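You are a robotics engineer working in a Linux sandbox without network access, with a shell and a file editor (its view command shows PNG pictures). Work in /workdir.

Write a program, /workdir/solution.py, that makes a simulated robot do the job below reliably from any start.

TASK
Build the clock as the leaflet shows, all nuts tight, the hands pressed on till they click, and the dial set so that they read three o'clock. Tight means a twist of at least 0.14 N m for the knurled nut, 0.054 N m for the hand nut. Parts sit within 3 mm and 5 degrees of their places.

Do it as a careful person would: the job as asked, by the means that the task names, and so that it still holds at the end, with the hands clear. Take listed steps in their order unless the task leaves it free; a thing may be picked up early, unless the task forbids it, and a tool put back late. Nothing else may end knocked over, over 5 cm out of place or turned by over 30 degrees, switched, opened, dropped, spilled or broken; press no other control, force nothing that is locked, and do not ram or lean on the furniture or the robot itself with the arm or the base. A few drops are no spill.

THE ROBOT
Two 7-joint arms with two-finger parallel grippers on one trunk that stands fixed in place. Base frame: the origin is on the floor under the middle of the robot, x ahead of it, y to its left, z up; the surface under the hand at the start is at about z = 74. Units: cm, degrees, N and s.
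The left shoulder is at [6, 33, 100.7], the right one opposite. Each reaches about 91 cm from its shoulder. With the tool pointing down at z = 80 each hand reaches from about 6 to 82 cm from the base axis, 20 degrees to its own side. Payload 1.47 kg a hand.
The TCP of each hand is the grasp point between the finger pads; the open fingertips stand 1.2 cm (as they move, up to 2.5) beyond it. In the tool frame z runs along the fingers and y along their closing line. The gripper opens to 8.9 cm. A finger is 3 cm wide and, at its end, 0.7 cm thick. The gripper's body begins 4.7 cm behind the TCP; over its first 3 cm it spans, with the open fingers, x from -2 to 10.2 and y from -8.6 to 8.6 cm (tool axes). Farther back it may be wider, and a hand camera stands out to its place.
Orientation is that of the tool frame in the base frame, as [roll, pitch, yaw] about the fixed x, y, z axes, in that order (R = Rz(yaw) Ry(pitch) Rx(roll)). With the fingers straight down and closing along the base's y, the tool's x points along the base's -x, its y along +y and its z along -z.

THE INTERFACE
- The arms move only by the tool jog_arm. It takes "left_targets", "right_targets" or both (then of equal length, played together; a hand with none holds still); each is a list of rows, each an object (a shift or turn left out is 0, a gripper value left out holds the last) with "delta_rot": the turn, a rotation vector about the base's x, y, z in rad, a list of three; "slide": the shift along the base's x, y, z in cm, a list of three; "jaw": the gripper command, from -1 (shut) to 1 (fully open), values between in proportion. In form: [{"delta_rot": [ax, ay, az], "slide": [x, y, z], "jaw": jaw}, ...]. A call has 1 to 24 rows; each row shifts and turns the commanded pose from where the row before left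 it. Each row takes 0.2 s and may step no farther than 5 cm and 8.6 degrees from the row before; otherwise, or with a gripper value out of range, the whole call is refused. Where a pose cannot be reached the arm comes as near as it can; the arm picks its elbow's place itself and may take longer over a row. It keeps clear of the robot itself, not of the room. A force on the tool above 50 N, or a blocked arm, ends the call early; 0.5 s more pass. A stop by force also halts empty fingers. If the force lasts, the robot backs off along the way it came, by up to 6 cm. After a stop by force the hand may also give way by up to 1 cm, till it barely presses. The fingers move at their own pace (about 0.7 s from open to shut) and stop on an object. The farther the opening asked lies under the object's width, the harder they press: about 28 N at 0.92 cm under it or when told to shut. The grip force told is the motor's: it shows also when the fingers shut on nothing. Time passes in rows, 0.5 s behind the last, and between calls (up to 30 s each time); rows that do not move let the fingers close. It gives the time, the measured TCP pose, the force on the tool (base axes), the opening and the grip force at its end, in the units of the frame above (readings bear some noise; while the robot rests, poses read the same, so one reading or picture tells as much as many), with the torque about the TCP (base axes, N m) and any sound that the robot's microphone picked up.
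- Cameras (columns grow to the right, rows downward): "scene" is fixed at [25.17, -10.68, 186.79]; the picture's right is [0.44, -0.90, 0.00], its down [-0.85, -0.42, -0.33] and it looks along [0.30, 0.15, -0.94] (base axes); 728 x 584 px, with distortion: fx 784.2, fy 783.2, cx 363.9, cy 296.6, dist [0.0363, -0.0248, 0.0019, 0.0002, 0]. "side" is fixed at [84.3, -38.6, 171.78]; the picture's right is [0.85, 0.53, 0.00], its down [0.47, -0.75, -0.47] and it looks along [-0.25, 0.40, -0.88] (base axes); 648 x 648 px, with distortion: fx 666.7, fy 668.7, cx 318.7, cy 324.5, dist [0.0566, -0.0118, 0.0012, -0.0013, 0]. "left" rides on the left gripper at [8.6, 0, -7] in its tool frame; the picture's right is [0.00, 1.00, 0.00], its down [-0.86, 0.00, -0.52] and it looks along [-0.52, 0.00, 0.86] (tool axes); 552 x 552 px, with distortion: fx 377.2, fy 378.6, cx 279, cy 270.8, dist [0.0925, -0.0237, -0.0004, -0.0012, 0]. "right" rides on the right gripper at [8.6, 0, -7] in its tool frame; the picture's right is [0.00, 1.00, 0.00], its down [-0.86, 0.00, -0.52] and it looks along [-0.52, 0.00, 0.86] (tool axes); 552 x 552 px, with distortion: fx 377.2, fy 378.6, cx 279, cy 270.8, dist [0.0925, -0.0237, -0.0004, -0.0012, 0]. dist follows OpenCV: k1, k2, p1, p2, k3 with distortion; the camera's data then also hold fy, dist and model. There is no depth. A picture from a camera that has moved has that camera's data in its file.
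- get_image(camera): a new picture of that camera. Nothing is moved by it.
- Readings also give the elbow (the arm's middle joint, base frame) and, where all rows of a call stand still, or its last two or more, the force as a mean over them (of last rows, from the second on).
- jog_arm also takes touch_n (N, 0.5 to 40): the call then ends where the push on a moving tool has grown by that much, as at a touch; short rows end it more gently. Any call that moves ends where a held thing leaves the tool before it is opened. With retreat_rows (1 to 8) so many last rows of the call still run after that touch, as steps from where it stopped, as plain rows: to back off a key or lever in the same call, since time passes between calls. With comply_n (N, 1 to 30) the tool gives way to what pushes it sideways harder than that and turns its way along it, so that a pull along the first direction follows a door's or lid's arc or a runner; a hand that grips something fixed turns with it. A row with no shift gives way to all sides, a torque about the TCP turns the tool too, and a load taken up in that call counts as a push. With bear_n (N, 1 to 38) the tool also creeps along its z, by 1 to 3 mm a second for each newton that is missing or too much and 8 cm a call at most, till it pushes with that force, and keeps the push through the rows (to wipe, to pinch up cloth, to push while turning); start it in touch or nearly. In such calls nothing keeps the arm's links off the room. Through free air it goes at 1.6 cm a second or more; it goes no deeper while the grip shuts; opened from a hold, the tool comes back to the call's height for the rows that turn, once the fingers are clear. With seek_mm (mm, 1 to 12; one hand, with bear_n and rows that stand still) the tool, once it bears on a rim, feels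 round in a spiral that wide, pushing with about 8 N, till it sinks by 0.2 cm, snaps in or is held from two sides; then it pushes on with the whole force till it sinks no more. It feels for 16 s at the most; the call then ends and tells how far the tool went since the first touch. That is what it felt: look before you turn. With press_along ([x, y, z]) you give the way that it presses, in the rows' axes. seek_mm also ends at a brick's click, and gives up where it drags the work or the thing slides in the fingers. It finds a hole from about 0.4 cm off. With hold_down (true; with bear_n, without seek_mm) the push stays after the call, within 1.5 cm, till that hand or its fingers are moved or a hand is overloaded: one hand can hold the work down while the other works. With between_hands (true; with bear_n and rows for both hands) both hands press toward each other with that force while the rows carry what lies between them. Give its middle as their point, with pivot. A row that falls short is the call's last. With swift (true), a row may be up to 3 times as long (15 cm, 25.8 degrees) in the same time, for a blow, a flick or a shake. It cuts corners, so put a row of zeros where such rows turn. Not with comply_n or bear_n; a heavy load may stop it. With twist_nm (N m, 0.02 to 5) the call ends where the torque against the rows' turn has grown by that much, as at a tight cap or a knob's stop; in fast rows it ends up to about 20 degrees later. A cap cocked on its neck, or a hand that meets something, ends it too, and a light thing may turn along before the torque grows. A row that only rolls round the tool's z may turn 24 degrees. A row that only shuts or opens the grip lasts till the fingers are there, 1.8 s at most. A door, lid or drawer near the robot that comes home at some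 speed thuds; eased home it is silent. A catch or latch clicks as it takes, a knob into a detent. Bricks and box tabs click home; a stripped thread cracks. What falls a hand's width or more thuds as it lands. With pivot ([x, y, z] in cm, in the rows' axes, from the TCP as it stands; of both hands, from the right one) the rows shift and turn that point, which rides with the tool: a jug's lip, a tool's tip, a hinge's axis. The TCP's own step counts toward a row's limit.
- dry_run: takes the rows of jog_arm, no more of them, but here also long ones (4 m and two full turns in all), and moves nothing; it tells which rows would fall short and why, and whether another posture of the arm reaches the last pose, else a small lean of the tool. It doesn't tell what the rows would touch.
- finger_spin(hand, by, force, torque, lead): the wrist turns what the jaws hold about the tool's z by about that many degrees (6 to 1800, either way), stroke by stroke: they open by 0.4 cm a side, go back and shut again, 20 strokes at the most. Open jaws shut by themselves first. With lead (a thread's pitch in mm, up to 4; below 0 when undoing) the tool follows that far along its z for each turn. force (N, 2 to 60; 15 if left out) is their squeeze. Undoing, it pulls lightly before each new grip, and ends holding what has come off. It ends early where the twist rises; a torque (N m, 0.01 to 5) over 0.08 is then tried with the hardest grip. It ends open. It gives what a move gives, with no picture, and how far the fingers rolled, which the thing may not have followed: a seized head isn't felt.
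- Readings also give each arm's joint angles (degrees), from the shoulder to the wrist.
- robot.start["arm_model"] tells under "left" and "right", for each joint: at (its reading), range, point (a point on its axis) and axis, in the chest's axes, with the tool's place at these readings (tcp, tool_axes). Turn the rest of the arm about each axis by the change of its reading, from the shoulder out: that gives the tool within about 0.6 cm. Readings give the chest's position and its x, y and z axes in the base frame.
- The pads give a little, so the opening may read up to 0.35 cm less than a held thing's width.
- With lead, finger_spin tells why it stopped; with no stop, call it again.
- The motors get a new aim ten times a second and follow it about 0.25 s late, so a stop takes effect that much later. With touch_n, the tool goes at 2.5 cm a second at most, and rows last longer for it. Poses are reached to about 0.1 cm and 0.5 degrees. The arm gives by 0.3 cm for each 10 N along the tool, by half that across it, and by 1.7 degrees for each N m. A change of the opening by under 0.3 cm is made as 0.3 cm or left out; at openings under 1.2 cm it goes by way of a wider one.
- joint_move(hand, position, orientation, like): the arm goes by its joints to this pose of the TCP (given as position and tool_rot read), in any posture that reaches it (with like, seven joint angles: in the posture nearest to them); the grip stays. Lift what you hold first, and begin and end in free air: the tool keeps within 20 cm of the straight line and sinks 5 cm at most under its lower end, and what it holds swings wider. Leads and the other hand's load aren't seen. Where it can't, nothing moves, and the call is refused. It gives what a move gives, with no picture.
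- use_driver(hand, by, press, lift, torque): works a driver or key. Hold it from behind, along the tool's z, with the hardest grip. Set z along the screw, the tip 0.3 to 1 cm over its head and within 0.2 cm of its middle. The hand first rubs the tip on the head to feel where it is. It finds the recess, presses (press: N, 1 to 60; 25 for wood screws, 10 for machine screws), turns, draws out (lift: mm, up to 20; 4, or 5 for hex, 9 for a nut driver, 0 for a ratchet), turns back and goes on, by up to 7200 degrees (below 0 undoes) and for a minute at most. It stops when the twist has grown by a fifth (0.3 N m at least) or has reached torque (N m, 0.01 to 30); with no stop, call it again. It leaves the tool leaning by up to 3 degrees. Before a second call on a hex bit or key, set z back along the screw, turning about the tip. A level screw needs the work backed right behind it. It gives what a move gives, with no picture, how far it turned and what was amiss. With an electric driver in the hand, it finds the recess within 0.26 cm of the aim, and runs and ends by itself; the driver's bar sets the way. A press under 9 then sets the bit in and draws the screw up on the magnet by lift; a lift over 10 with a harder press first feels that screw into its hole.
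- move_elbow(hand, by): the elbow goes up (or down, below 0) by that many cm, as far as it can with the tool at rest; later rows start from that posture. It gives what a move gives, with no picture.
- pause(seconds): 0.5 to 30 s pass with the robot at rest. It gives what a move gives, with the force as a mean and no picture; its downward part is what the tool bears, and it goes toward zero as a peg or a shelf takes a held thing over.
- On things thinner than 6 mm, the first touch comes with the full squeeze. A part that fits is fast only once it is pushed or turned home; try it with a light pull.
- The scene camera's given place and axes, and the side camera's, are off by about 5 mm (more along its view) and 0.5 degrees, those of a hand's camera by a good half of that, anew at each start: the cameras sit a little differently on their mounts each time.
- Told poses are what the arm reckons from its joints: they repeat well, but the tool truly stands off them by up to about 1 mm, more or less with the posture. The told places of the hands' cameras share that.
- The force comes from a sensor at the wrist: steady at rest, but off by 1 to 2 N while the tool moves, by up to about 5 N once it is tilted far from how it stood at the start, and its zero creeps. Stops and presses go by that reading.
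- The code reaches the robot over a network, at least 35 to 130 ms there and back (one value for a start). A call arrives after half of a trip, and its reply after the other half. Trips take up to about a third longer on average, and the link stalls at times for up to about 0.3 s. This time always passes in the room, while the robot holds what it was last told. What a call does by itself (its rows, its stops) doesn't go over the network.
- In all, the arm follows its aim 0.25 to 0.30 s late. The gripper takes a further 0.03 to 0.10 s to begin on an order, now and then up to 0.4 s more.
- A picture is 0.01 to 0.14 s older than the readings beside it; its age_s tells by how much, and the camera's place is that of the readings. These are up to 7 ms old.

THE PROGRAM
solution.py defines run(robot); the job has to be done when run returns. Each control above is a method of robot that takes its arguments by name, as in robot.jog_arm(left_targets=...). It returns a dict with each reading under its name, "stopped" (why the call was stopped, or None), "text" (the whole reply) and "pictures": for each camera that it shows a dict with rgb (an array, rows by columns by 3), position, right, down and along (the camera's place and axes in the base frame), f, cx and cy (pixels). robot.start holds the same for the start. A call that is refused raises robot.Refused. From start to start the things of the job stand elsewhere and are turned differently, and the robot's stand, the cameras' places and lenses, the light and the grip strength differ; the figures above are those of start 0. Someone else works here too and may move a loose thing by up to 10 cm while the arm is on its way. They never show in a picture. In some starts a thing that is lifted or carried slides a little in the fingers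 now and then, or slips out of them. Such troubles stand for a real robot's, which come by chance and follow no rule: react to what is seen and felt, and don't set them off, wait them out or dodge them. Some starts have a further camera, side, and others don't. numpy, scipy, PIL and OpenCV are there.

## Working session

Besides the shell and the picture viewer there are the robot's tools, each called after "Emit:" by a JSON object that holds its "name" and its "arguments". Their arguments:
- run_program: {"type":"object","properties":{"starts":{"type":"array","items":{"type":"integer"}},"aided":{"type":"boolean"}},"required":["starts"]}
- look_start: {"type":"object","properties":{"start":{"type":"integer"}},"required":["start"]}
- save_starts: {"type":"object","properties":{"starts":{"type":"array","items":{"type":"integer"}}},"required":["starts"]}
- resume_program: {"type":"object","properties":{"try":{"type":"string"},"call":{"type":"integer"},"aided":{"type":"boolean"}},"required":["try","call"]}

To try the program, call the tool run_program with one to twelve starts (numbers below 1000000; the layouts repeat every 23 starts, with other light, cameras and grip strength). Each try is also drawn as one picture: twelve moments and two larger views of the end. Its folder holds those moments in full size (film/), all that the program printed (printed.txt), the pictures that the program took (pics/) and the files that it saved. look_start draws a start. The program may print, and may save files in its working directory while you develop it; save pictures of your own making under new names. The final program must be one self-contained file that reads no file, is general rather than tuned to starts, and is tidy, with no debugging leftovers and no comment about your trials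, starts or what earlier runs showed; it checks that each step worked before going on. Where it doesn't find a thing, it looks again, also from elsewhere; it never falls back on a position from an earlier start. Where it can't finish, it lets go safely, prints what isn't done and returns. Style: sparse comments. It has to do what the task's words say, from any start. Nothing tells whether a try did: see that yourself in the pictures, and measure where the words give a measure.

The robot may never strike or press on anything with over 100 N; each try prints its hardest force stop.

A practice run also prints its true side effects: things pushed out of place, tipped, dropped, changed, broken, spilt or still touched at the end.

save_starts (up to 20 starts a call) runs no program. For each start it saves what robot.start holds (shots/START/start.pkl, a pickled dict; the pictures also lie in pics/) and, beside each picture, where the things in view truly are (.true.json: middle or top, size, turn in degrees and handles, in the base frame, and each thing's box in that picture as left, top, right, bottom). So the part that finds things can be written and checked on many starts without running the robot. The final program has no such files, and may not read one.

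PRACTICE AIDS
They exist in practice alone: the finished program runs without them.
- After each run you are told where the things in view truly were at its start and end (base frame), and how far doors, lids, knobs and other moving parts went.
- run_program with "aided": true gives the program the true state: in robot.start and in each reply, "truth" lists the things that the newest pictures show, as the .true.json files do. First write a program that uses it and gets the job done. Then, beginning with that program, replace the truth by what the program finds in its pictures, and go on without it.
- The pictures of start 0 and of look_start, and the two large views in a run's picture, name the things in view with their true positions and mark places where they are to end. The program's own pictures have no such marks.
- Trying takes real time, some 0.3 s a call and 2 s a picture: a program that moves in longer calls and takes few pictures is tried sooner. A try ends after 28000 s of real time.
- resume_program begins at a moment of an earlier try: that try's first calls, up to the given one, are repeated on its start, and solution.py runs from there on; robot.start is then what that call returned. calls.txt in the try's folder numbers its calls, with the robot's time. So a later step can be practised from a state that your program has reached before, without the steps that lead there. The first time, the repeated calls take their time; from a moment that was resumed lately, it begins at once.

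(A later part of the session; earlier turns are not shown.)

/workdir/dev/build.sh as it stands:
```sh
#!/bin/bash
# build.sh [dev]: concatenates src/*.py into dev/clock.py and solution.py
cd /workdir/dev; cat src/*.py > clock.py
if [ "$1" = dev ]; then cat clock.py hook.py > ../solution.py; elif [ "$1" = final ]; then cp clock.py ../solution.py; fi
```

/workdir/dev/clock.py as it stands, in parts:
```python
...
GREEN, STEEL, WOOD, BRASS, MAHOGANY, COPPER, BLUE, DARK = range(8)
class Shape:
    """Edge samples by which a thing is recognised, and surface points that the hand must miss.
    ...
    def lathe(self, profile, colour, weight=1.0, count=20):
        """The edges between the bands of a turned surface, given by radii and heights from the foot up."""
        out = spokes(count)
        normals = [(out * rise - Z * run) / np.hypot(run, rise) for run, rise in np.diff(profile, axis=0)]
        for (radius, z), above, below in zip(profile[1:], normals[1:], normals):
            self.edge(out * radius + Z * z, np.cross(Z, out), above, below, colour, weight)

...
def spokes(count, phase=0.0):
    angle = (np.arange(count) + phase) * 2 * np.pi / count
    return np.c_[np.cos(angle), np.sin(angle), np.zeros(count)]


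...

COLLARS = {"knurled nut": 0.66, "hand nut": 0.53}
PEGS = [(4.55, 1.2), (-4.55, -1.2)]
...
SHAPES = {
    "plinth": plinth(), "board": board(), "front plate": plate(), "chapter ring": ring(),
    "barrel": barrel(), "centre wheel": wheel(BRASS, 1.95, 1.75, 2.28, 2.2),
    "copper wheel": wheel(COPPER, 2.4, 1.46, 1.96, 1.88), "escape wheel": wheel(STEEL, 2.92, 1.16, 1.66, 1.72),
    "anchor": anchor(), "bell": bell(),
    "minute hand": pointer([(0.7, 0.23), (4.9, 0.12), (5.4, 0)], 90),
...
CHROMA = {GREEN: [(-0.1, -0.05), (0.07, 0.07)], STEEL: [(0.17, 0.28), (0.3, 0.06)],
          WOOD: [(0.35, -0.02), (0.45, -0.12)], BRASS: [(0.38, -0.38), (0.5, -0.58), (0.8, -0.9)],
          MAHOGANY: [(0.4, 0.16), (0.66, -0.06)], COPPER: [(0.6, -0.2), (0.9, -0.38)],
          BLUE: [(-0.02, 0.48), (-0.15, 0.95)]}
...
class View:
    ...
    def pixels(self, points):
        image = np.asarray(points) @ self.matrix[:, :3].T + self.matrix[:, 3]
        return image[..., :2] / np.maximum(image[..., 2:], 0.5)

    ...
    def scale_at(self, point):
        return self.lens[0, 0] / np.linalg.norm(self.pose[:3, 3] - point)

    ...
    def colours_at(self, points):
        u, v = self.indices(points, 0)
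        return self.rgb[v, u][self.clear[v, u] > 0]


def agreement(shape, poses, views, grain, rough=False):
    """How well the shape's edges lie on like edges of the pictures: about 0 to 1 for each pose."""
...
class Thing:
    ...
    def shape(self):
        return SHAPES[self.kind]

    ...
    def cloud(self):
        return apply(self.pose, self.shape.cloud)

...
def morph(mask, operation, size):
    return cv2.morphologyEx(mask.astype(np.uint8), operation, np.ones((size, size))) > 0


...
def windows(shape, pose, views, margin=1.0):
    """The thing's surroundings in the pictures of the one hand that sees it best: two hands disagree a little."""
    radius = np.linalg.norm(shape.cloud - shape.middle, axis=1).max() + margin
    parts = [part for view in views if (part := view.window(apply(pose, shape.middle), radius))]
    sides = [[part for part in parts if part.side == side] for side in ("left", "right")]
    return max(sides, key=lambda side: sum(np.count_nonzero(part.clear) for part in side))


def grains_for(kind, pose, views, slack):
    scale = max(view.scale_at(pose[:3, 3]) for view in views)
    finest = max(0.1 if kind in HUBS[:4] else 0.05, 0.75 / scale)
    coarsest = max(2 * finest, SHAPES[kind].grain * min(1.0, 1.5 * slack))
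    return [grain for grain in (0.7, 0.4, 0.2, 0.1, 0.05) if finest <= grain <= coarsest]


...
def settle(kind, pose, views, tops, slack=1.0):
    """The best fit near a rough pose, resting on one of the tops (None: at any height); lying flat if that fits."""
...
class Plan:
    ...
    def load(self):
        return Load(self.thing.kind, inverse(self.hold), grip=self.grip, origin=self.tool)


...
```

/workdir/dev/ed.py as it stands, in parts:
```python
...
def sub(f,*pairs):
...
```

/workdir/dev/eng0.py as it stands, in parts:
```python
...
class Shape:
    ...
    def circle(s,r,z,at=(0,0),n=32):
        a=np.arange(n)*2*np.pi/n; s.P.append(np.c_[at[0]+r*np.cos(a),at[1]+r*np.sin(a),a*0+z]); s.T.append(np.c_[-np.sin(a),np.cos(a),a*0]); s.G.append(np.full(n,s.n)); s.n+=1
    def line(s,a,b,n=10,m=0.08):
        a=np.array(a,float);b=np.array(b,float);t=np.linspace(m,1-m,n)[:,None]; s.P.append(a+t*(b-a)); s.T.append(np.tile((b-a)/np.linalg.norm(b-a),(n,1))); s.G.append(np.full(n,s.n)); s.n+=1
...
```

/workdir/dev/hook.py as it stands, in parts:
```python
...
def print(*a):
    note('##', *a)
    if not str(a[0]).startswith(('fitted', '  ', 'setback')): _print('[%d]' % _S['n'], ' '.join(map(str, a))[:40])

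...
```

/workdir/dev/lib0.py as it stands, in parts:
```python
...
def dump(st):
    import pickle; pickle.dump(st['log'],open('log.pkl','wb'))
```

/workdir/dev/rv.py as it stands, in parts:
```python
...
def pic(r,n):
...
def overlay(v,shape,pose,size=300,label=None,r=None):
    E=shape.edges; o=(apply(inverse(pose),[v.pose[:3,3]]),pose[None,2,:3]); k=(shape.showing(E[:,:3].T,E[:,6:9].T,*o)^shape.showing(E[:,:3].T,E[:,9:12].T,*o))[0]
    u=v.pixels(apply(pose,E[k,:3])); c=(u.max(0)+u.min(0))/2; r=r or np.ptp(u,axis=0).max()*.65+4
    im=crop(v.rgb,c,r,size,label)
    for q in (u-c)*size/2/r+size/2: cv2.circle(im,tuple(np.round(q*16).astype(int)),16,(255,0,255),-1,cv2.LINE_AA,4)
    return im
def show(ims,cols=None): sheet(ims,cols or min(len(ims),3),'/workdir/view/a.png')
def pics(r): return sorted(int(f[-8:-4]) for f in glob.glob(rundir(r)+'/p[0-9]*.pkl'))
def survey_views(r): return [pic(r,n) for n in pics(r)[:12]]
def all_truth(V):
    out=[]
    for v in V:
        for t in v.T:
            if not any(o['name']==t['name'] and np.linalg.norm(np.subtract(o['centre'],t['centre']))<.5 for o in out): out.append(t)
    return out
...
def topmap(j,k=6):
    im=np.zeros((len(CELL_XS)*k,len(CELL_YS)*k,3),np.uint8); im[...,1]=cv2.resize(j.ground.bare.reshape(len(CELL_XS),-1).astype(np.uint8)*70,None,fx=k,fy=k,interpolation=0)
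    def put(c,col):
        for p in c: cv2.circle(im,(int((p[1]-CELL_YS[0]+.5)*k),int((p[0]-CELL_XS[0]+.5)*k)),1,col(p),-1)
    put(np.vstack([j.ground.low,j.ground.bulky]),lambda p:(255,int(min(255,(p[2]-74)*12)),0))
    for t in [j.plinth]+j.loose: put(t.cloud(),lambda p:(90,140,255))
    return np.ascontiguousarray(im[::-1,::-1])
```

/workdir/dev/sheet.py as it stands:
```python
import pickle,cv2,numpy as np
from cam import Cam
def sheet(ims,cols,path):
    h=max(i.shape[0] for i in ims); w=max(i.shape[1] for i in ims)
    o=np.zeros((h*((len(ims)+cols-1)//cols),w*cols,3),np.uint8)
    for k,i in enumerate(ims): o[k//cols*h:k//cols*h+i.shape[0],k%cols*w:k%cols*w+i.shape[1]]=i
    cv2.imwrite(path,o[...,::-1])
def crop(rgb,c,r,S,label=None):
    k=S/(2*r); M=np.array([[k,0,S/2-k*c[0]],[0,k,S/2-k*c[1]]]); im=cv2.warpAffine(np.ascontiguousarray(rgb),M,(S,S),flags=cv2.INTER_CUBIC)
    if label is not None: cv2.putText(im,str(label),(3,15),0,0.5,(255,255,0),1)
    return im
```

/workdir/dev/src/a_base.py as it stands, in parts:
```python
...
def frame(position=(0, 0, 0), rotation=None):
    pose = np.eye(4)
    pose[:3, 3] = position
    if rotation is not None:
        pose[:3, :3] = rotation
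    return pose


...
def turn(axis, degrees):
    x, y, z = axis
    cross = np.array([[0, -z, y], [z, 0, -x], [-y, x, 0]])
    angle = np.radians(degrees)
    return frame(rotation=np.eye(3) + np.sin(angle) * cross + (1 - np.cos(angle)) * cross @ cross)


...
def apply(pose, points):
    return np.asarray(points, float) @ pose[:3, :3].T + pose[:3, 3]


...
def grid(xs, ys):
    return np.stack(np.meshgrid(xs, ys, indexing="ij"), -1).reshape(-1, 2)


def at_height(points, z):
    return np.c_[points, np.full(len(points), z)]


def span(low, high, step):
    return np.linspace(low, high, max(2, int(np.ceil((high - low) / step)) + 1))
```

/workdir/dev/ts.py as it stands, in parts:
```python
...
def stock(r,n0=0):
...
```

```bash
cd /workdir/dev; cat rv.py; cat v8.py; cat ed.py; cat reports.py | head -40
```

```text
# helpers for looking into a run's folder
from clock import *
import pickle,glob,sys,time,json,os
from sheet import sheet,crop
np.set_printoptions(precision=2,suppress=True,linewidth=170)
NAME={'clock plinth':'plinth','wheel board':'board','spring barrel':'barrel','clock anchor':'anchor','clock bell':'bell'}
def rundir(r): return glob.glob(f'/workdir/runs/{r}')[0] if '_' in str(r) else sorted(glob.glob(f'/workdir/runs/*_start{r}'))[-1]
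_st={}
def state(r,n=None):
    d=rundir(r); fs=sorted(glob.glob(d+'/state*.pkl'),key=lambda f:int(f.split('state')[-1][:-4]))
    f=[x for x in fs if n is None or int(x.split('state')[-1][:-4])<=n]; f=f[-1] if f else fs[0]
    if f not in _st: _st[f]=pickle.load(open(f,'rb'))
    return _st[f]
def pic(r,n):
    d=rundir(r); p,T,rep=pickle.load(open(d+'/p%04d.pkl'%n,'rb')); p['rgb']=cv2.imdecode(p['rgb'],1)
    import re; w={'l':OPEN,'r':OPEN}
    for l in open(d+'/trace.txt'):
        if m:=re.match(r'   \.\d+ \d+s \S+ ([lr])\d+ .* w([\d.]+) J',l): w[m[1]]=float(m[2])
        if l.startswith('   .%d pic'%n): side=l.split()[-1]; break
    a=state(r)['arms'][side=='right']
    for t in T: t['kind']=NAME.get(t['name'],t['name'])
    v=View(p,a['mount'],a['green'],w[side[0]],side); v.T=T; v.rep=rep
    return v
def true_pose(v,kind,near=None):
    C=[t for t in v.T if t['kind']==kind]
    if not C: return None
    t=min(C,key=lambda t:0 if near is None else np.linalg.norm(np.subtract(t['centre'],near)))
    sh=SHAPES[kind]; c=(sh.cloud.min(0)+sh.cloud.max(0))/2
    return frame(t['centre'])@turn(Z,t['yaw'])@frame(-c)
def overlay(v,shape,pose,size=300,label=None,r=None):
    E=shape.edges; o=(apply(inverse(pose),[v.pose[:3,3]]),pose[None,2,:3]); k=(shape.showing(E[:,:3].T,E[:,6:9].T,*o)^shape.showing(E[:,:3].T,E[:,9:12].T,*o))[0]
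    u=v.pixels(apply(pose,E[k,:3])); c=(u.max(0)+u.min(0))/2; r=r or np.ptp(u,axis=0).max()*.65+4
    im=crop(v.rgb,c,r,size,label)
    for q in (u-c)*size/2/r+size/2: cv2.circle(im,tuple(np.round(q*16).astype(int)),16,(255,0,255),-1,cv2.LINE_AA,4)
    return im
def show(ims,cols=None): sheet(ims,cols or min(len(ims),3),'/workdir/view/a.png')
def pics(r): return sorted(int(f[-8:-4]) for f in glob.glob(rundir(r)+'/p[0-9]*.pkl'))
def survey_views(r): return [pic(r,n) for n in pics(r)[:12]]
def all_truth(V):
    out=[]
    for v in V:
        for t in v.T:
            if not any(o['name']==t['name'] and np.linalg.norm(np.subtract(o['centre'],t['centre']))<.5 for o in out): out.append(t)
    return out
KINDS=[s.kind for s in STEPS]
import truth as TR
def unplain(v):
    if isinstance(v,list): return [unplain(x) for x in v]
    if isinstance(v,tuple) and v and isinstance(v[0],str) and v[0]=='@':
        o=object.__new__(globals()[v[1]]); o.__dict__.update({k:unplain(x) for k,x in v[2].items()}); return o
    return v
def upgrade(j):
    if j.ground is not None and j.ground.bare.ndim==1:
        j.ground.bare=np.pad(j.ground.bare.reshape(74,-1),((0,0),(10,7)))
    if getattr(j,'was_bare',None) is None or not j.was_bare.any():
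        j.was_bare=j.ground.bare.copy() if j.ground is not None else as_map(np.zeros(len(CELLS),bool))
    table=CELLS[morph(j.was_bare,cv2.MORPH_OPEN,3).ravel()] if j.was_bare.any() else CELLS
    for a in j.arms: a.edges=np.array([table.min(0),table.max(0)])
    return j
def job(r,n=None):
    st=state(r,n); j=object.__new__(Job); j.__dict__.update({k:unplain(v) for k,v in st.items()}); j.arms=[object.__new__(Arm) for _ in range(2)]
    j.todo=STEPS[-len(j.todo):]
    for a,d in zip(j.arms,st['arms']): a.__dict__.update(d)
    return upgrade(j)
def topmap(j,k=6):
    im=np.zeros((len(CELL_XS)*k,len(CELL_YS)*k,3),np.uint8); im[...,1]=cv2.resize(j.ground.bare.reshape(len(CELL_XS),-1).astype(np.uint8)*70,None,fx=k,fy=k,interpolation=0)
    def put(c,col):
        for p in c: cv2.circle(im,(int((p[1]-CELL_YS[0]+.5)*k),int((p[0]-CELL_XS[0]+.5)*k)),1,col(p),-1)
    put(np.vstack([j.ground.low,j.ground.bulky]),lambda p:(255,int(min(255,(p[2]-74)*12)),0))
    for t in [j.plinth]+j.loose: put(t.cloud(),lambda p:(90,140,255))
    return np.ascontiguousarray(im[::-1,::-1])
from ts import *
ims=[]
for a in sys.argv[1:]:
    r,n,kind=a.split(':'); J,V=stock(r,int(n))
    for t in [t for t in J.loose if t.kind==kind]:
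        W=sorted([v for v in V if (lambda u:(u>20).all() and (u<532).all() and v.clear[int(u[1]),int(u[0])])(v.pixels(t.middle))],key=lambda v:-v.scale_at(t.middle))[:3]
        print(t.score,t.middle,tilt(t.pose),len(W))
        ims+=[overlay(v,t.shape,t.pose,165,r=max(2.2,t.shape.radius*1.5)*v.scale_at(t.middle),label=r[9:]+':'+n) for v in W]+[np.zeros((165,165,3),np.uint8)]*(3-len(W))
show(ims,6)
import sys
def sub(f,*pairs):
    p='/workdir/dev/'+(f if '.' in f else 'src/'+{'a':'a_base','b':'b_shapes','c':'c_vision','d':'d_find','e':'e_arm','f':'f_plan','g':'g_job'}[f]+'.py'); s=open(p).read()
    for a,b in zip(pairs[::2],pairs[1::2]):
        if isinstance(a,tuple):
            i=s.index(a[0]); j=s.index(a[1],i+1) if a[1] else len(s); s=s[:i]+b+s[j:]
        else:
            assert s.count(a)==1,(s.count(a),a); s=s.replace(a,b)
    open(p,'w').write(s)
after(Job, 'survey', lambda j, o, v: ''.join('\n   s%.2f ' % t.score + versus(t.kind, t.pose, _S['all']) for t in [j.plinth] + j.loose))
after(Job, 'track_plinth', lambda j, o, *a: 's%.2f ' % j.plinth.score + versus('plinth', j.plinth.pose))
after(Job, 'track', lambda j, o, t, views, first: '%s s%.2f ' % (o, t.score) + versus(t.kind, t.pose))
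after(Job, 'gauge', lambda j, o, arm, view, *a: 's%.2f inhand %s lean %.1f ' % (arm.held.score, arm.held.pose[:3, 3], 180 - tilt(arm.held.pose)) + versus(arm.held.kind, view.tool @ arm.held.pose))
after(Job, 'plan_pick', lambda j, o, t, step, *a: o and 'cost %.1f %s direct %s w%.1f+%.1f pitch %.0f lean %.0f' % (o.cost, o.arm.side, o.direct, o.grip.width, o.grip.slack, o.load().pitch, 180 - tilt(o.tool)))
after(Job, 'inspect', lambda j, o, view, step, yaw, h: 'None' if o is None else 's%.2f dz %.2f yaw %.1f ' % (o.score, o.pose[2, 3] - h, heading(o.pose)) + versus(o.kind, j.plinth.pose @ o.pose))
after(Job, 'lower', lambda j, o, arm, step: '%s dz %.2f off %s' % (o, j.height(arm) - step.rest, (arm.pose @ arm.held.pose - j.goal(step, 0))[:2, 3]))
after(Job, 'search_clock', lambda j, o, step: o and 's%.2f ' % o.score + versus(o.kind, o.pose))
after(Job, 'feel_for', lambda j, o, step: bool(o))
after(Job, 'press', lambda j, o, *a: o)
after(Job, 'is_fast', lambda j, o, *a: o)
after(Job, 'recheck', lambda j, view, arm: 'slid %.2f ' % apart(arm.held.pose, arm.held.gauged) + versus(arm.held.kind, view.tool @ arm.held.pose))
_low = low_path
def low_path(*a):
    p = _low(*a)
    if p is None: note('low_path: None')
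    return p
if CFG.get('nospin'):
    def _screw(self, arm, step, hold): pass
    Job.screw = _screw
if CFG.get('drop'):
    _follow = Arm.follow; _D = dict(rng=None, last=None)
    def follow(self, path):
        if _D['rng'] is None: _D['rng'] = np.random.default_rng(int(abs(path[0][0, 3]) * 1e4) + CFG.get('seed', 0))
        rng = _D['rng']; key = (self.held.kind, _S.get('left'))
        if key != _D['last'] and len(path) > 6 and (not CFG.get('kinds') or self.held.kind in CFG['kinds']):
            _D['last'] = key
            if rng.random() < CFG['drop']:
                k = min(len(path) - 3, rng.integers(*CFG.get('rows', (4, 13))))
                rows = [jog_row(b[:3, 3] - a[:3, 3], rotation_between(a, b)) for a, b in zip([self.pose, *path[1:k + 2]], path[1:k + 3])]
                rows[k - 1]['jaw'] = jaw(self.held.grip.width + 0.8)
                kind, self.held = self.held.kind, None
                self.jog(rows)
                raise Setback(f'TEST drop of the {kind}')
        return _follow(self, path)
    Arm.follow = follow
```

```bash
cd /workdir/dev; ./build.sh dev; export OMP_NUM_THREADS=1; python3 - <<'E' > /tmp/l.txt
import json; d=json.load(open('layruns.json')); print(' '.join(d.values()), '008_start61 008_start63')
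E
L=($(cat /tmp/l.txt)); (python3 ts.py ${L[@]:0:12} > /tmp/a.txt 2>&1 &  python3 ts.py ${L[@]:12} > /tmp/b.txt 2>&1; wait); cat /tmp/a.txt /tmp/b.txt | cut -c1-260
```

```text
025_start92 0 11s 
021_start73 0 11s 
025_start94 0 11s 
025_start97 0 11s 
015_start52 0 11s 
025_start104 0 11s 
021_start70 0 19s minute hand MISSING; FALSE minute hand s0.30 [91. 51. 75.]
025_start95 0 13s FALSE knurled nut s0.33 [ 79. -41.  75.]
019_start53 0 12s 
017_start57 0 14s copper w s0.33 e0.2 y0 t64/64
019_start82 0 25s copper w s0.42 e0.2 y0 t59/59; anchor s0.50 e0.1 y0 t68/68; knurled  s0.59 e0.1 y0 t8/13
019_start60 0 20s anchor s0.47 e0.3 y1 t86/86
025_start100 0 12s 
021_start78 0 12s bell s0.75 e0.2 y0 t4/0
025_start102 0 12s 
024_start86 0 12s 
024_start87 0 33s escape wheel MISSING; FALSE escape wheel s0.43 [47. 67. 76.]; FALSE knurled nut s0.26 [ 34. -29.  75.]
024_start88 0 11s 
024_start89 0 13s 
024_start90 0 15s FALSE knurled nut s0.34 [ 44. -59.  75.]
025_start114 0 13s 
Traceback (most recent call last):
  File "/workdir/dev/ts.py", line 22, in <module>
    r,_,n=a.partition(':'); J,V=stock(r,int(n or 0))
                                ~~~~~^^^^^^^^^^^^^^^
  File "/workdir/dev/ts.py", line 5, in stock
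    J=job(r,n0)
  File "/workdir/dev/rv.py", line 61, in job
    st=state(r,n); j=object.__new__(Job); j.__dict__.update({k:unplain(v) for k,v in st.items()}); j.arms=[object.__new__(Arm) for _ in range(2)]
  File "/workdir/dev/rv.py", line 11, in state
    f=[x for x in fs if n is None or int(x.split('state')[-1][:-4])<=n]; f=f[-1] if f else fs[0]
                                                                                           ~~^^^
IndexError: list index out of range
```

```bash
cd /workdir/dev; export OMP_NUM_THREADS=1; cat > w1.py <<'E'
from ts import *
r=sys.argv[1]; n0=int(sys.argv[2]); kind=sys.argv[3]
N=[n for n in pics(r) if n>=n0][:12]; V=[pic(r,n) for n in N]; T=all_truth(V)
for t in T:
    if t['kind'] in (kind,'board','anchor'): print(t['kind'],t['centre'],t['tilt'],t['yaw'],t['foot_top_z'])
t=[t for t in T if t['kind']==kind][0]; sh=SHAPES[kind]; c=(sh.cloud.min(0)+sh.cloud.max(0))/2
P=frame(t['centre'])@frame(-c); m=np.array(t['centre'])
W=sorted([v for v in V if (lambda u:(u>10).all() and (u<542).all() and v.clear[int(u[1]),int(u[0])])(v.pixels(m))],key=lambda v:-v.scale_at(m))[:4]
print([ (v.side,agreement(sh,P[None],[v],.2)[0].round(2),agreement(sh,P[None],[v],.1)[0].round(2)) for v in W])
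print(settle(kind,P,V,[P[2,3]]).score)
show([overlay(v,sh,P,250,r=3.5*v.scale_at(m)) for v in W]+[crop(v.rgb,v.pixels(m),3.5*v.scale_at(m),250) for v in W],len(W))
E
python3 w1.py 024_start87 0 'escape wheel'; grep -m3 -A0 'escape wheel at' ../runs/024_start87/trace.txt | cut -c1-200
```

```text
escape wheel [60.0, -2.4, 76.1] 0 8.0 [74.0, 78.2]
anchor [41.9, 27.7, 76.1] 0 174.0 [74.0, 78.2]
board [55.1, 24.5, 75.2] 0 -90.0 [74.0, 76.4]
[('right', np.float64(0.35), np.float64(0.24)), ('left', np.float64(0.28), np.float64(0.19)), ('right', np.float64(0.47), np.float64(0.35)), ('left', np.float64(0.44), np.float64(0.33))]
0.3377411356293225
   s0.32 escape wheel at [92.47 67.89 74.56] y162 t70 | err [34.33 69.67 -0.8 ] y0.0 true tilt 0 foot 74.0
--
   s0.38 escape wheel at [59.93 -2.48 74.  ] y0 t0 | err [-0.06 -0.08  0.  ] y0.0 true tilt 0 foot 74.0
--
track(0.0s): True s0.52 escape wheel at [59.83 -2.39 74.  ] y0 t0 | err [-0.16  0.01  0.  ] y0.0 true tilt 0 foot 74.0
```

View /workdir/view/a.png

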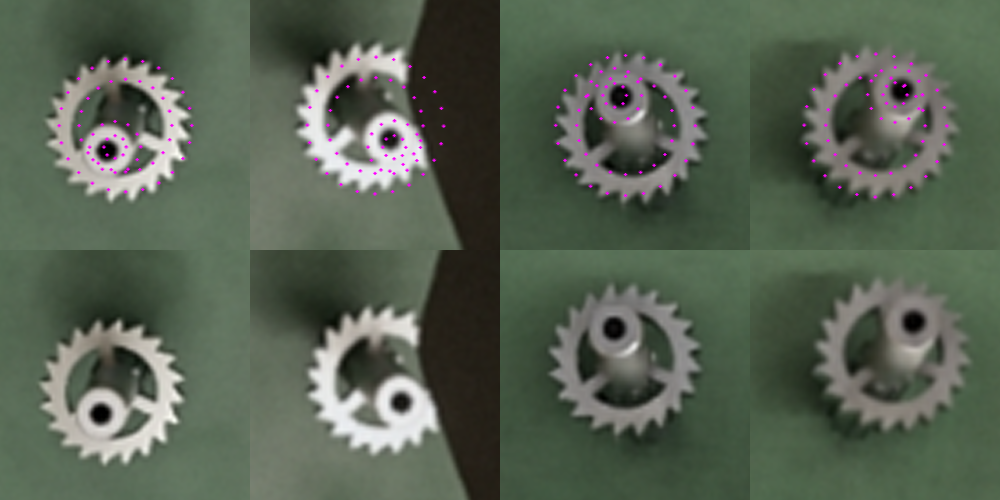

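```bash
cd /workdir/dev; export OMP_NUM_THREADS=1; cat > w2.py <<'E'
from ts import *
R=list(json.load(open('layruns.json')).values())
kind='escape wheel'; sh=SHAPES[kind]; c=(sh.cloud.min(0)+sh.cloud.max(0))/2
C=[]
for r in R:
    V=survey_views(r); T=all_truth(V); t=[t for t in T if t['kind']==kind][0]
    P=frame(t['centre'])@frame(-c); W=windows(sh,P,V); th=settle(kind,P,V,[t['foot_top_z'][0]])
    C.append((r,th.pose,W,t['foot_top_z'][0])); print(r,t['foot_top_z'][0],'%.2f'%th.score,len(W),grains_for(kind,P,W,1))
for _,_,W,_ in C:
    for w in W: w.levels={}
pickle.dump(C,open('/tmp/esc.pkl','wb'))
E
python3 w2.py; python3 v8.py '024_start87:0:escape wheel'
```

```text
025_start92 74.0 0.53 6 [0.2, 0.1]
021_start73 74.0 0.66 3 [0.2, 0.1]
025_start94 74.0 0.67 2 [0.2, 0.1]
025_start97 74.0 0.63 3 [0.2, 0.1]
015_start52 74.0 0.62 3 [0.2, 0.1]
025_start104 74.0 0.53 2 [0.2, 0.1]
021_start70 74.0 0.57 2 [0.2, 0.1]
025_start95 74.0 0.61 2 [0.2, 0.1]
019_start53 74.0 0.53 6 [0.2, 0.1]
017_start57 75.0 0.49 6 [0.2, 0.1]
019_start82 74.0 0.56 4 [0.2, 0.1]
019_start60 74.0 0.59 2 [0.2, 0.1]
025_start100 74.0 0.49 3 [0.2, 0.1]
021_start78 74.0 0.65 2 [0.2, 0.1]
025_start102 74.0 0.60 2 [0.2, 0.1]
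024_start86 74.0 0.61 2 [0.2, 0.1]
024_start87 74.0 0.34 4 [0.2, 0.1]
024_start88 74.0 0.58 2 [0.2, 0.1]
024_start89 74.0 0.59 4 [0.2, 0.1]
024_start90 75.0 0.48 3 [0.2, 0.1]
025_start114 74.0 0.56 3 [0.2, 0.1]
024_start87 0 40s escape wheel MISSING; FALSE escape wheel s0.43 [47. 67. 76.]; FALSE knurled nut s0.26 [ 34. -29.  75.]
0.4282953611427564 [47.08 66.58 75.72] 92.99945074952328 1
```

View /workdir/view/a.png

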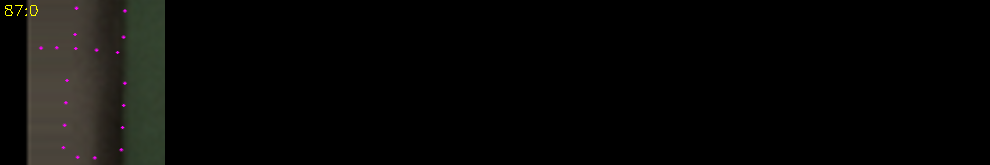

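```bash
cd /workdir/dev; export OMP_NUM_THREADS=1; cat > w3.py <<'E'
from ts import *
R=[os.path.basename(d) for d in sorted(glob.glob('/workdir/runs/02[1-6]_*')) if glob.glob(d+'/state*.pkl') and len(glob.glob(d+'/p0*.pkl'))>12 and not d.endswith('022_start70')]
def chroma(V,pts):
    out=[]
    for v in V:
        c=v.colours_at(pts)
        if len(c)>len(pts)*.6:
            l=np.log(c+8.); out.append([*(np.median(l[:,::2]-l[:,1:2],0)-v.green),np.median(c[:,1])])
    return np.array(out)
D={}
for r in R:
    V=survey_views(r); T=all_truth(V); s=''
    for kind,pts in (('escape wheel',spokes(24)*1.35+2.92*Z),('chapter ring',spokes(24)*5.5+.3*Z),('bell',spokes(24)*.9+1.7*Z),('hand nut',spokes(24)*.55+1.08*Z),('plinth',at_height(np.r_[grid([-11,11],span(-6,6,1)),grid(span(-10,10,1),[-6.8,6.8])],2.2))):
        t=[t for t in T if t['kind']==kind]
        if not t: continue
        t=t[0]; sh=SHAPES[kind]; c=(sh.cloud.min(0)+sh.cloud.max(0))/2; P=frame(t['centre'])@turn(Z,t['yaw'])@frame(-c)
        if kind=='plinth': P[2,3]=74
        o=chroma(V,apply(P,pts)); D.setdefault(kind,[]).append(o)
        if len(o): s+=' | %s %s'%(kind[:3],np.median(o,0).round(2))
    print(r[4:],V[0].green,V[-1].green,s)
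pickle.dump(D,open('/tmp/chroma.pkl','wb'))
im=np.full((500,700,3),255,np.uint8)
px=lambda p:(int((p[0]+.2)*700),int((.5-p[1])*500))
for k,run in CHROMA.items():
    for a,b in zip(run,run[1:]): cv2.line(im,px(a),px(b),(0,0,0),2)
for (k,L),col in zip(D.items(),[(255,0,0),(0,160,0),(0,0,255),(200,0,200),(150,100,0)]):
    for o in L:
        for p in o: cv2.circle(im,px(p),2,col,-1)
cv2.imwrite('/workdir/view/a.png',im[...,::-1])
E
python3 w3.py | cut -c1-200 | grep -E "start(87|86|92|100|90) "
```

```text
start86 [-0.21 -0.3 ] [-0.21 -0.27]  | esc [  0.26   0.13 128.  ] | cha [  0.25   0.16 201.  ] | bel [  0.25   0.19 162.25] | han [  0.24   0.22 164.  ] | pli [ 0.54  0.08 86.75]
start87 [-0.2  -0.27] [-0.22 -0.25]  | esc [  0.23   0.23 152.75] | cha [  0.26   0.17 215.75] | bel [  0.3    0.1  107.75] | han [  0.26   0.19 140.5 ] | pli [ 0.6   0.01 70.  ]
start90 [-0.2  -0.27] [-0.22 -0.26]  | esc [  0.28   0.12 158.  ] | cha [  0.25   0.16 183.5 ] | bel [  0.27   0.1  158.75] | han [  0.21   0.26 215.5 ] | pli [ 0.58  0.04 93.  ]
start100 [-0.11 -0.35] [-0.14 -0.3 ]  | esc [  0.25   0.17 100.5 ] | cha [  0.25   0.16 185.5 ] | bel [ 0.29  0.12 99.5 ] | han [  0.24   0.23 162.25] | pli [ 0.61  0.02 65.  ]
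start92 [-0.21 -0.28] [-0.18 -0.32]  | esc [  0.26   0.14 115.75] | cha [  0.26   0.17 166.25] | bel [  0.26   0.17 129.5 ] | han [  0.2    0.29 142.  ] | pli [ 0.54  0.1  66.  ]
```

View /workdir/view/a.png

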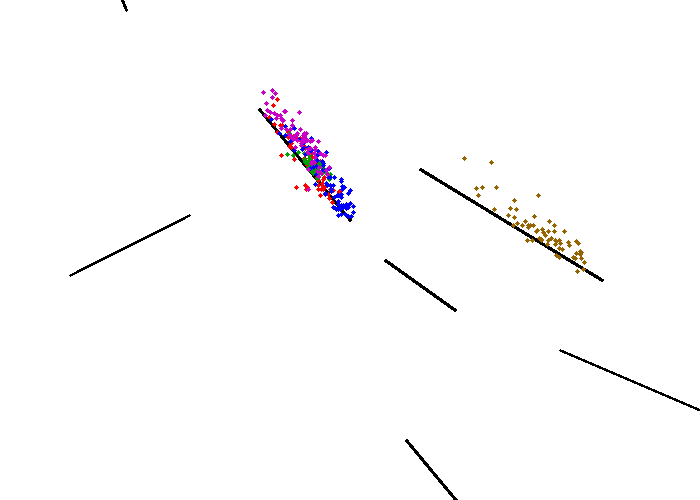

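```bash
cd /workdir/dev; export OMP_NUM_THREADS=1; cat > w4.py <<'E'
from ts import *
C=pickle.load(open('/tmp/esc.pkl','rb'))
def rim(r,z,col,sh,**k):
    s=Shape(STEEL,(0,0,2.92),1.74,gloss=.25); s.rim(r,z,col,20.,shading=sh,count=24,**k); return s
for name,f in [('outer%.2f sh%.1f'%(r,sh),rim(r,2.92,STEEL,sh)) for r in (1.5,1.6,1.66,1.72,1.8) for sh in (0,1)]+[('inner%.2f sh%.1f'%(r,sh),rim(r,2.92,STEEL,sh,inner=True)) for r in (1.05,1.16,1.25) for sh in (0,1)]+[('hub sh%d'%sh,rim(.615,4.2,STEEL,sh)) for sh in (0,1)]+[('hole',rim(.27,4.2,DARK,.5))]:
    o=np.array([[agreement(f,P[None],W,g)[0] for g in (.2,.1)] for r,P,W,_ in C])
    print(name,o.mean(0),o[16])
sh=SHAPES['escape wheel']; r,P,W,_=C[16]; print([(w.side,w.size,round(w.scale_at(P[:3,3]),1),agreement(sh,P[None],[w],.1).round(2)) for w in W]); print(P[:3,3])
show([overlay(w,sh,P,250) for w in W],4)
E
python3 w4.py
```

```text
outer1.50 sh0.0 [0.45 0.19] [0.45 0.21]
outer1.50 sh1.0 [0.42 0.21] [0.53 0.24]
outer1.60 sh0.0 [0.66 0.47] [0.61 0.45]
outer1.60 sh1.0 [0.7  0.26] [0.64 0.17]
outer1.66 sh0.0 [0.73 0.6 ] [0.67 0.52]
outer1.66 sh1.0 [0.78 0.22] [0.67 0.1 ]
outer1.72 sh0.0 [0.74 0.62] [0.68 0.51]
outer1.72 sh1.0 [0.77 0.19] [0.65 0.07]
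outer1.80 sh0.0 [0.67 0.48] [0.62 0.38]
outer1.80 sh1.0 [0.66 0.17] [0.54 0.09]
inner1.05 sh0.0 [0.34 0.38] [0.27 0.3 ]
inner1.05 sh1.0 [0.41 0.25] [0.4  0.26]
inner1.16 sh0.0 [0.36 0.41] [0.24 0.24]
inner1.16 sh1.0 [0.56 0.64] [0.5  0.41]
inner1.25 sh0.0 [0.23 0.18] [0.1  0.08]
inner1.25 sh1.0 [0.46 0.47] [0.44 0.32]
hub sh0 [0.35 0.33] [0.21 0.09]
hub sh1 [0.29 0.5 ] [0.2  0.25]
hole [0.79 0.91] [0.38 0.42]
[('right', (np.int64(39), np.int64(116)), np.float64(8.0), array([0.])), ('right', (np.int64(115), np.int64(116)), np.float64(9.3), array([0.58])), ('right', (np.int64(115), np.int64(116)), np.float64(9.7), array([0.08])), ('right', (np.int64(41), np.int64(115)), np.float64(8.2), array([0.]))]
[59.94 -2.54 74.  ]
```

View /workdir/view/a.png

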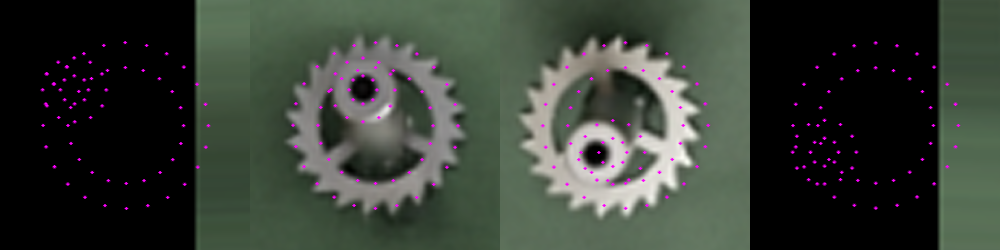

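```bash
cd /workdir/dev; export OMP_NUM_THREADS=1; cat > w5.py <<'E'
from ts import *
J,V=stock('024_start87',0); a=topmap(J,4)
J,V=stock('026_start128',441); T=all_truth(V); ims=[]
for t in T:
    if t['kind'] in ('escape wheel','anchor'):
        print(t['kind'],t['centre'],t['tilt'],t['foot_top_z']); m=np.array(t['centre'])
        W=sorted([v for v in V if (lambda u:(u>10).all() and (u<542).all() and v.clear[int(u[1]),int(u[0])])(v.pixels(m))],key=lambda v:-v.scale_at(m))[:3]
        ims+=[crop(v.rgb,v.pixels(m),4*v.scale_at(m),204,t['kind']) for v in W]+[np.zeros((204,204,3),np.uint8)]*(3-len(W))
im=np.vstack([a[:,:612],np.hstack(ims[:3]),np.hstack(ims[3:6])]); cv2.imwrite('/workdir/view/a.png',im[...,::-1])
E
python3 w5.py
```

```text
024_start87 0 38s escape wheel MISSING; FALSE escape wheel s0.43 [47. 67. 76.]; FALSE knurled nut s0.26 [ 34. -29.  75.]
026_start128 441 41s escape wheel MISSING; anchor MISSING; knurled  s0.54 e0.2 y0 t0/13; FALSE escape wheel s0.62 [39.  9. 76.]
escape wheel [48.1, -20.9, 75.8] 97 [73.8, 77.8]
anchor [39.4, 9.1, 74.9] 68 [73.0, 76.8]
```

View /workdir/view/a.png

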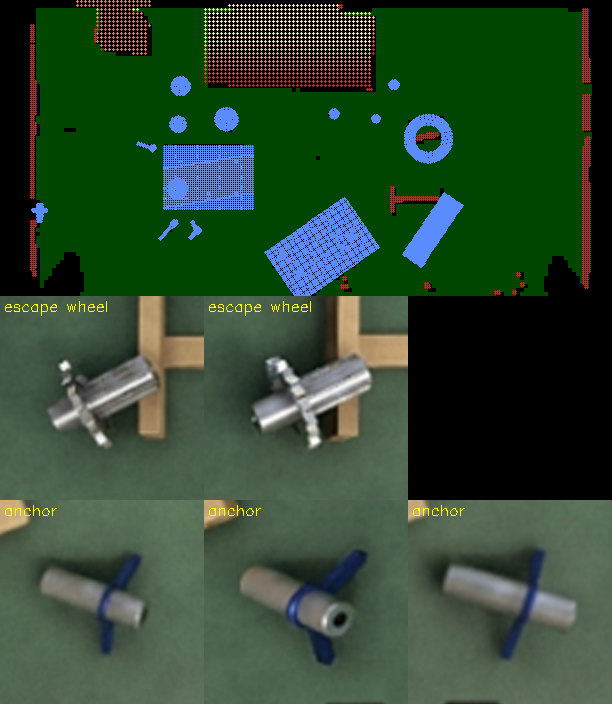

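```bash
cd /workdir/dev; export OMP_NUM_THREADS=1; cp -r src old/v027; python3 - <<'E'
from ed import sub
sub('b', '''    def lathe(self, profile, colour, weight=1.0, count=20):''','''    def lathe(self, profile, colour, weight=1.0, count=20, shading=0.5):''',
'''above, below, colour, weight)''','''above, below, colour, weight, shading)''',
'''    for z, face in ((top, 1), (top - 0.3, -1)):
        shape.rim(outer, z, colour, 1.2, face=face, count=24, shading=0.2, sideways=True)
        shape.rim(inner, z, colour, 0.8, face=face, inner=True)
''','''    if shape.gloss:
        shape.lathe([(0, top - 0.3), (outer, top - 0.3), (outer, top), (0, top)], colour, 1.6, 24, shading=0.1)
    for z, face in ((top, 1), (top - 0.3, -1)):
        if not shape.gloss:
            shape.rim(outer, z, colour, 1.2, face=face, count=24, shading=0.2, sideways=True)
        shape.rim(inner, z, colour, 0.8, face=face, inner=True)
''')
sub('d','''    return cv2.morphologyEx(mask.astype(np.uint8), operation, np.ones((size, size))) > 0''','''    return cv2.morphologyEx(mask.astype(np.uint8), operation, np.ones(np.broadcast_to(size, 2))) > 0''',
'''    level = ~morph(~flat, cv2.MORPH_OPEN, 9)
''','''    level = ~morph(~flat, cv2.MORPH_OPEN, 9) & ~morph(~flat, cv2.MORPH_OPEN, (25, 1))
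''')
E
./build.sh dev; cat v3.py | head -40; (python3 ts.py 024_start87 026_start128:441 & python3 ts.py 026_start128:401 019_start82 019_start60; wait)
```

```text
from rv import *
I=pickle.load(open('index.pkl','rb'))
def cases(kind,lo,hi,dmax=99,zmax=99,wmin=0):
    G={}
    for e in I:
        if e[2]==kind and lo<=e[4]<=hi and e[6]<dmax and e[3][2]<zmax and e[9]>=wmin: G.setdefault((e[0],round(e[3][0]),round(e[3][1])),[]).append(e)
    return G
def tile(e,rad=2,size=200):
    v=pic(e[0],e[1]); c=np.array(e[3]); return crop(v.rgb,v.pixels(c),rad*v.scale_at(c),size,'%s %d t%d'%(e[0][1:3]+e[0][9:],e[1],e[4]))
if __name__=='__main__':
    ims=[]
    for kind,lo,hi in (('knurled nut',40,130),('hand nut',40,130),('hand nut',150,180),('hand nut',0,3)):
        G=cases(kind,lo,hi,22,76,2.9); print(kind,lo,len(G))
        L=sorted([min(g,key=lambda e:e[6]) for g in G.values()],key=lambda e:e[6])[:5]
        ims+=[tile(e) for e in L]+[np.zeros((200,200,3),np.uint8)]*(5-len(L))
    show(ims,5)
024_start87 0 33s escape w s0.36 e0.1 y0 t0/0; FALSE knurled nut s0.26 [ 34. -29.  75.]
026_start128 401 41s escape wheel MISSING; anchor MISSING; knurled  s0.54 e0.1 y0 t0/13; FALSE escape wheel s0.52 [39.  9. 76.]
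019_start82 0 27s copper w s0.42 e0.2 y0 t59/59; anchor s0.50 e0.1 y0 t68/68; knurled  s0.59 e0.1 y0 t8/13
026_start128 441 38s escape w s0.59 e0.2 y0 t88/97; anchor s0.50 e0.3 y0 t68/68; knurled  s0.54 e0.2 y0 t0/13
019_start60 0 18s anchor s0.47 e0.3 y1 t86/86
```

```bash
cd /workdir/dev; echo '{"nospin": true, "drop": 0.95, "skip": 7, "kinds": ["knurled nut","bell","hand nut","chapter ring"]}' > cfg.json; ./build.sh dev
```

```text
(no output)
```

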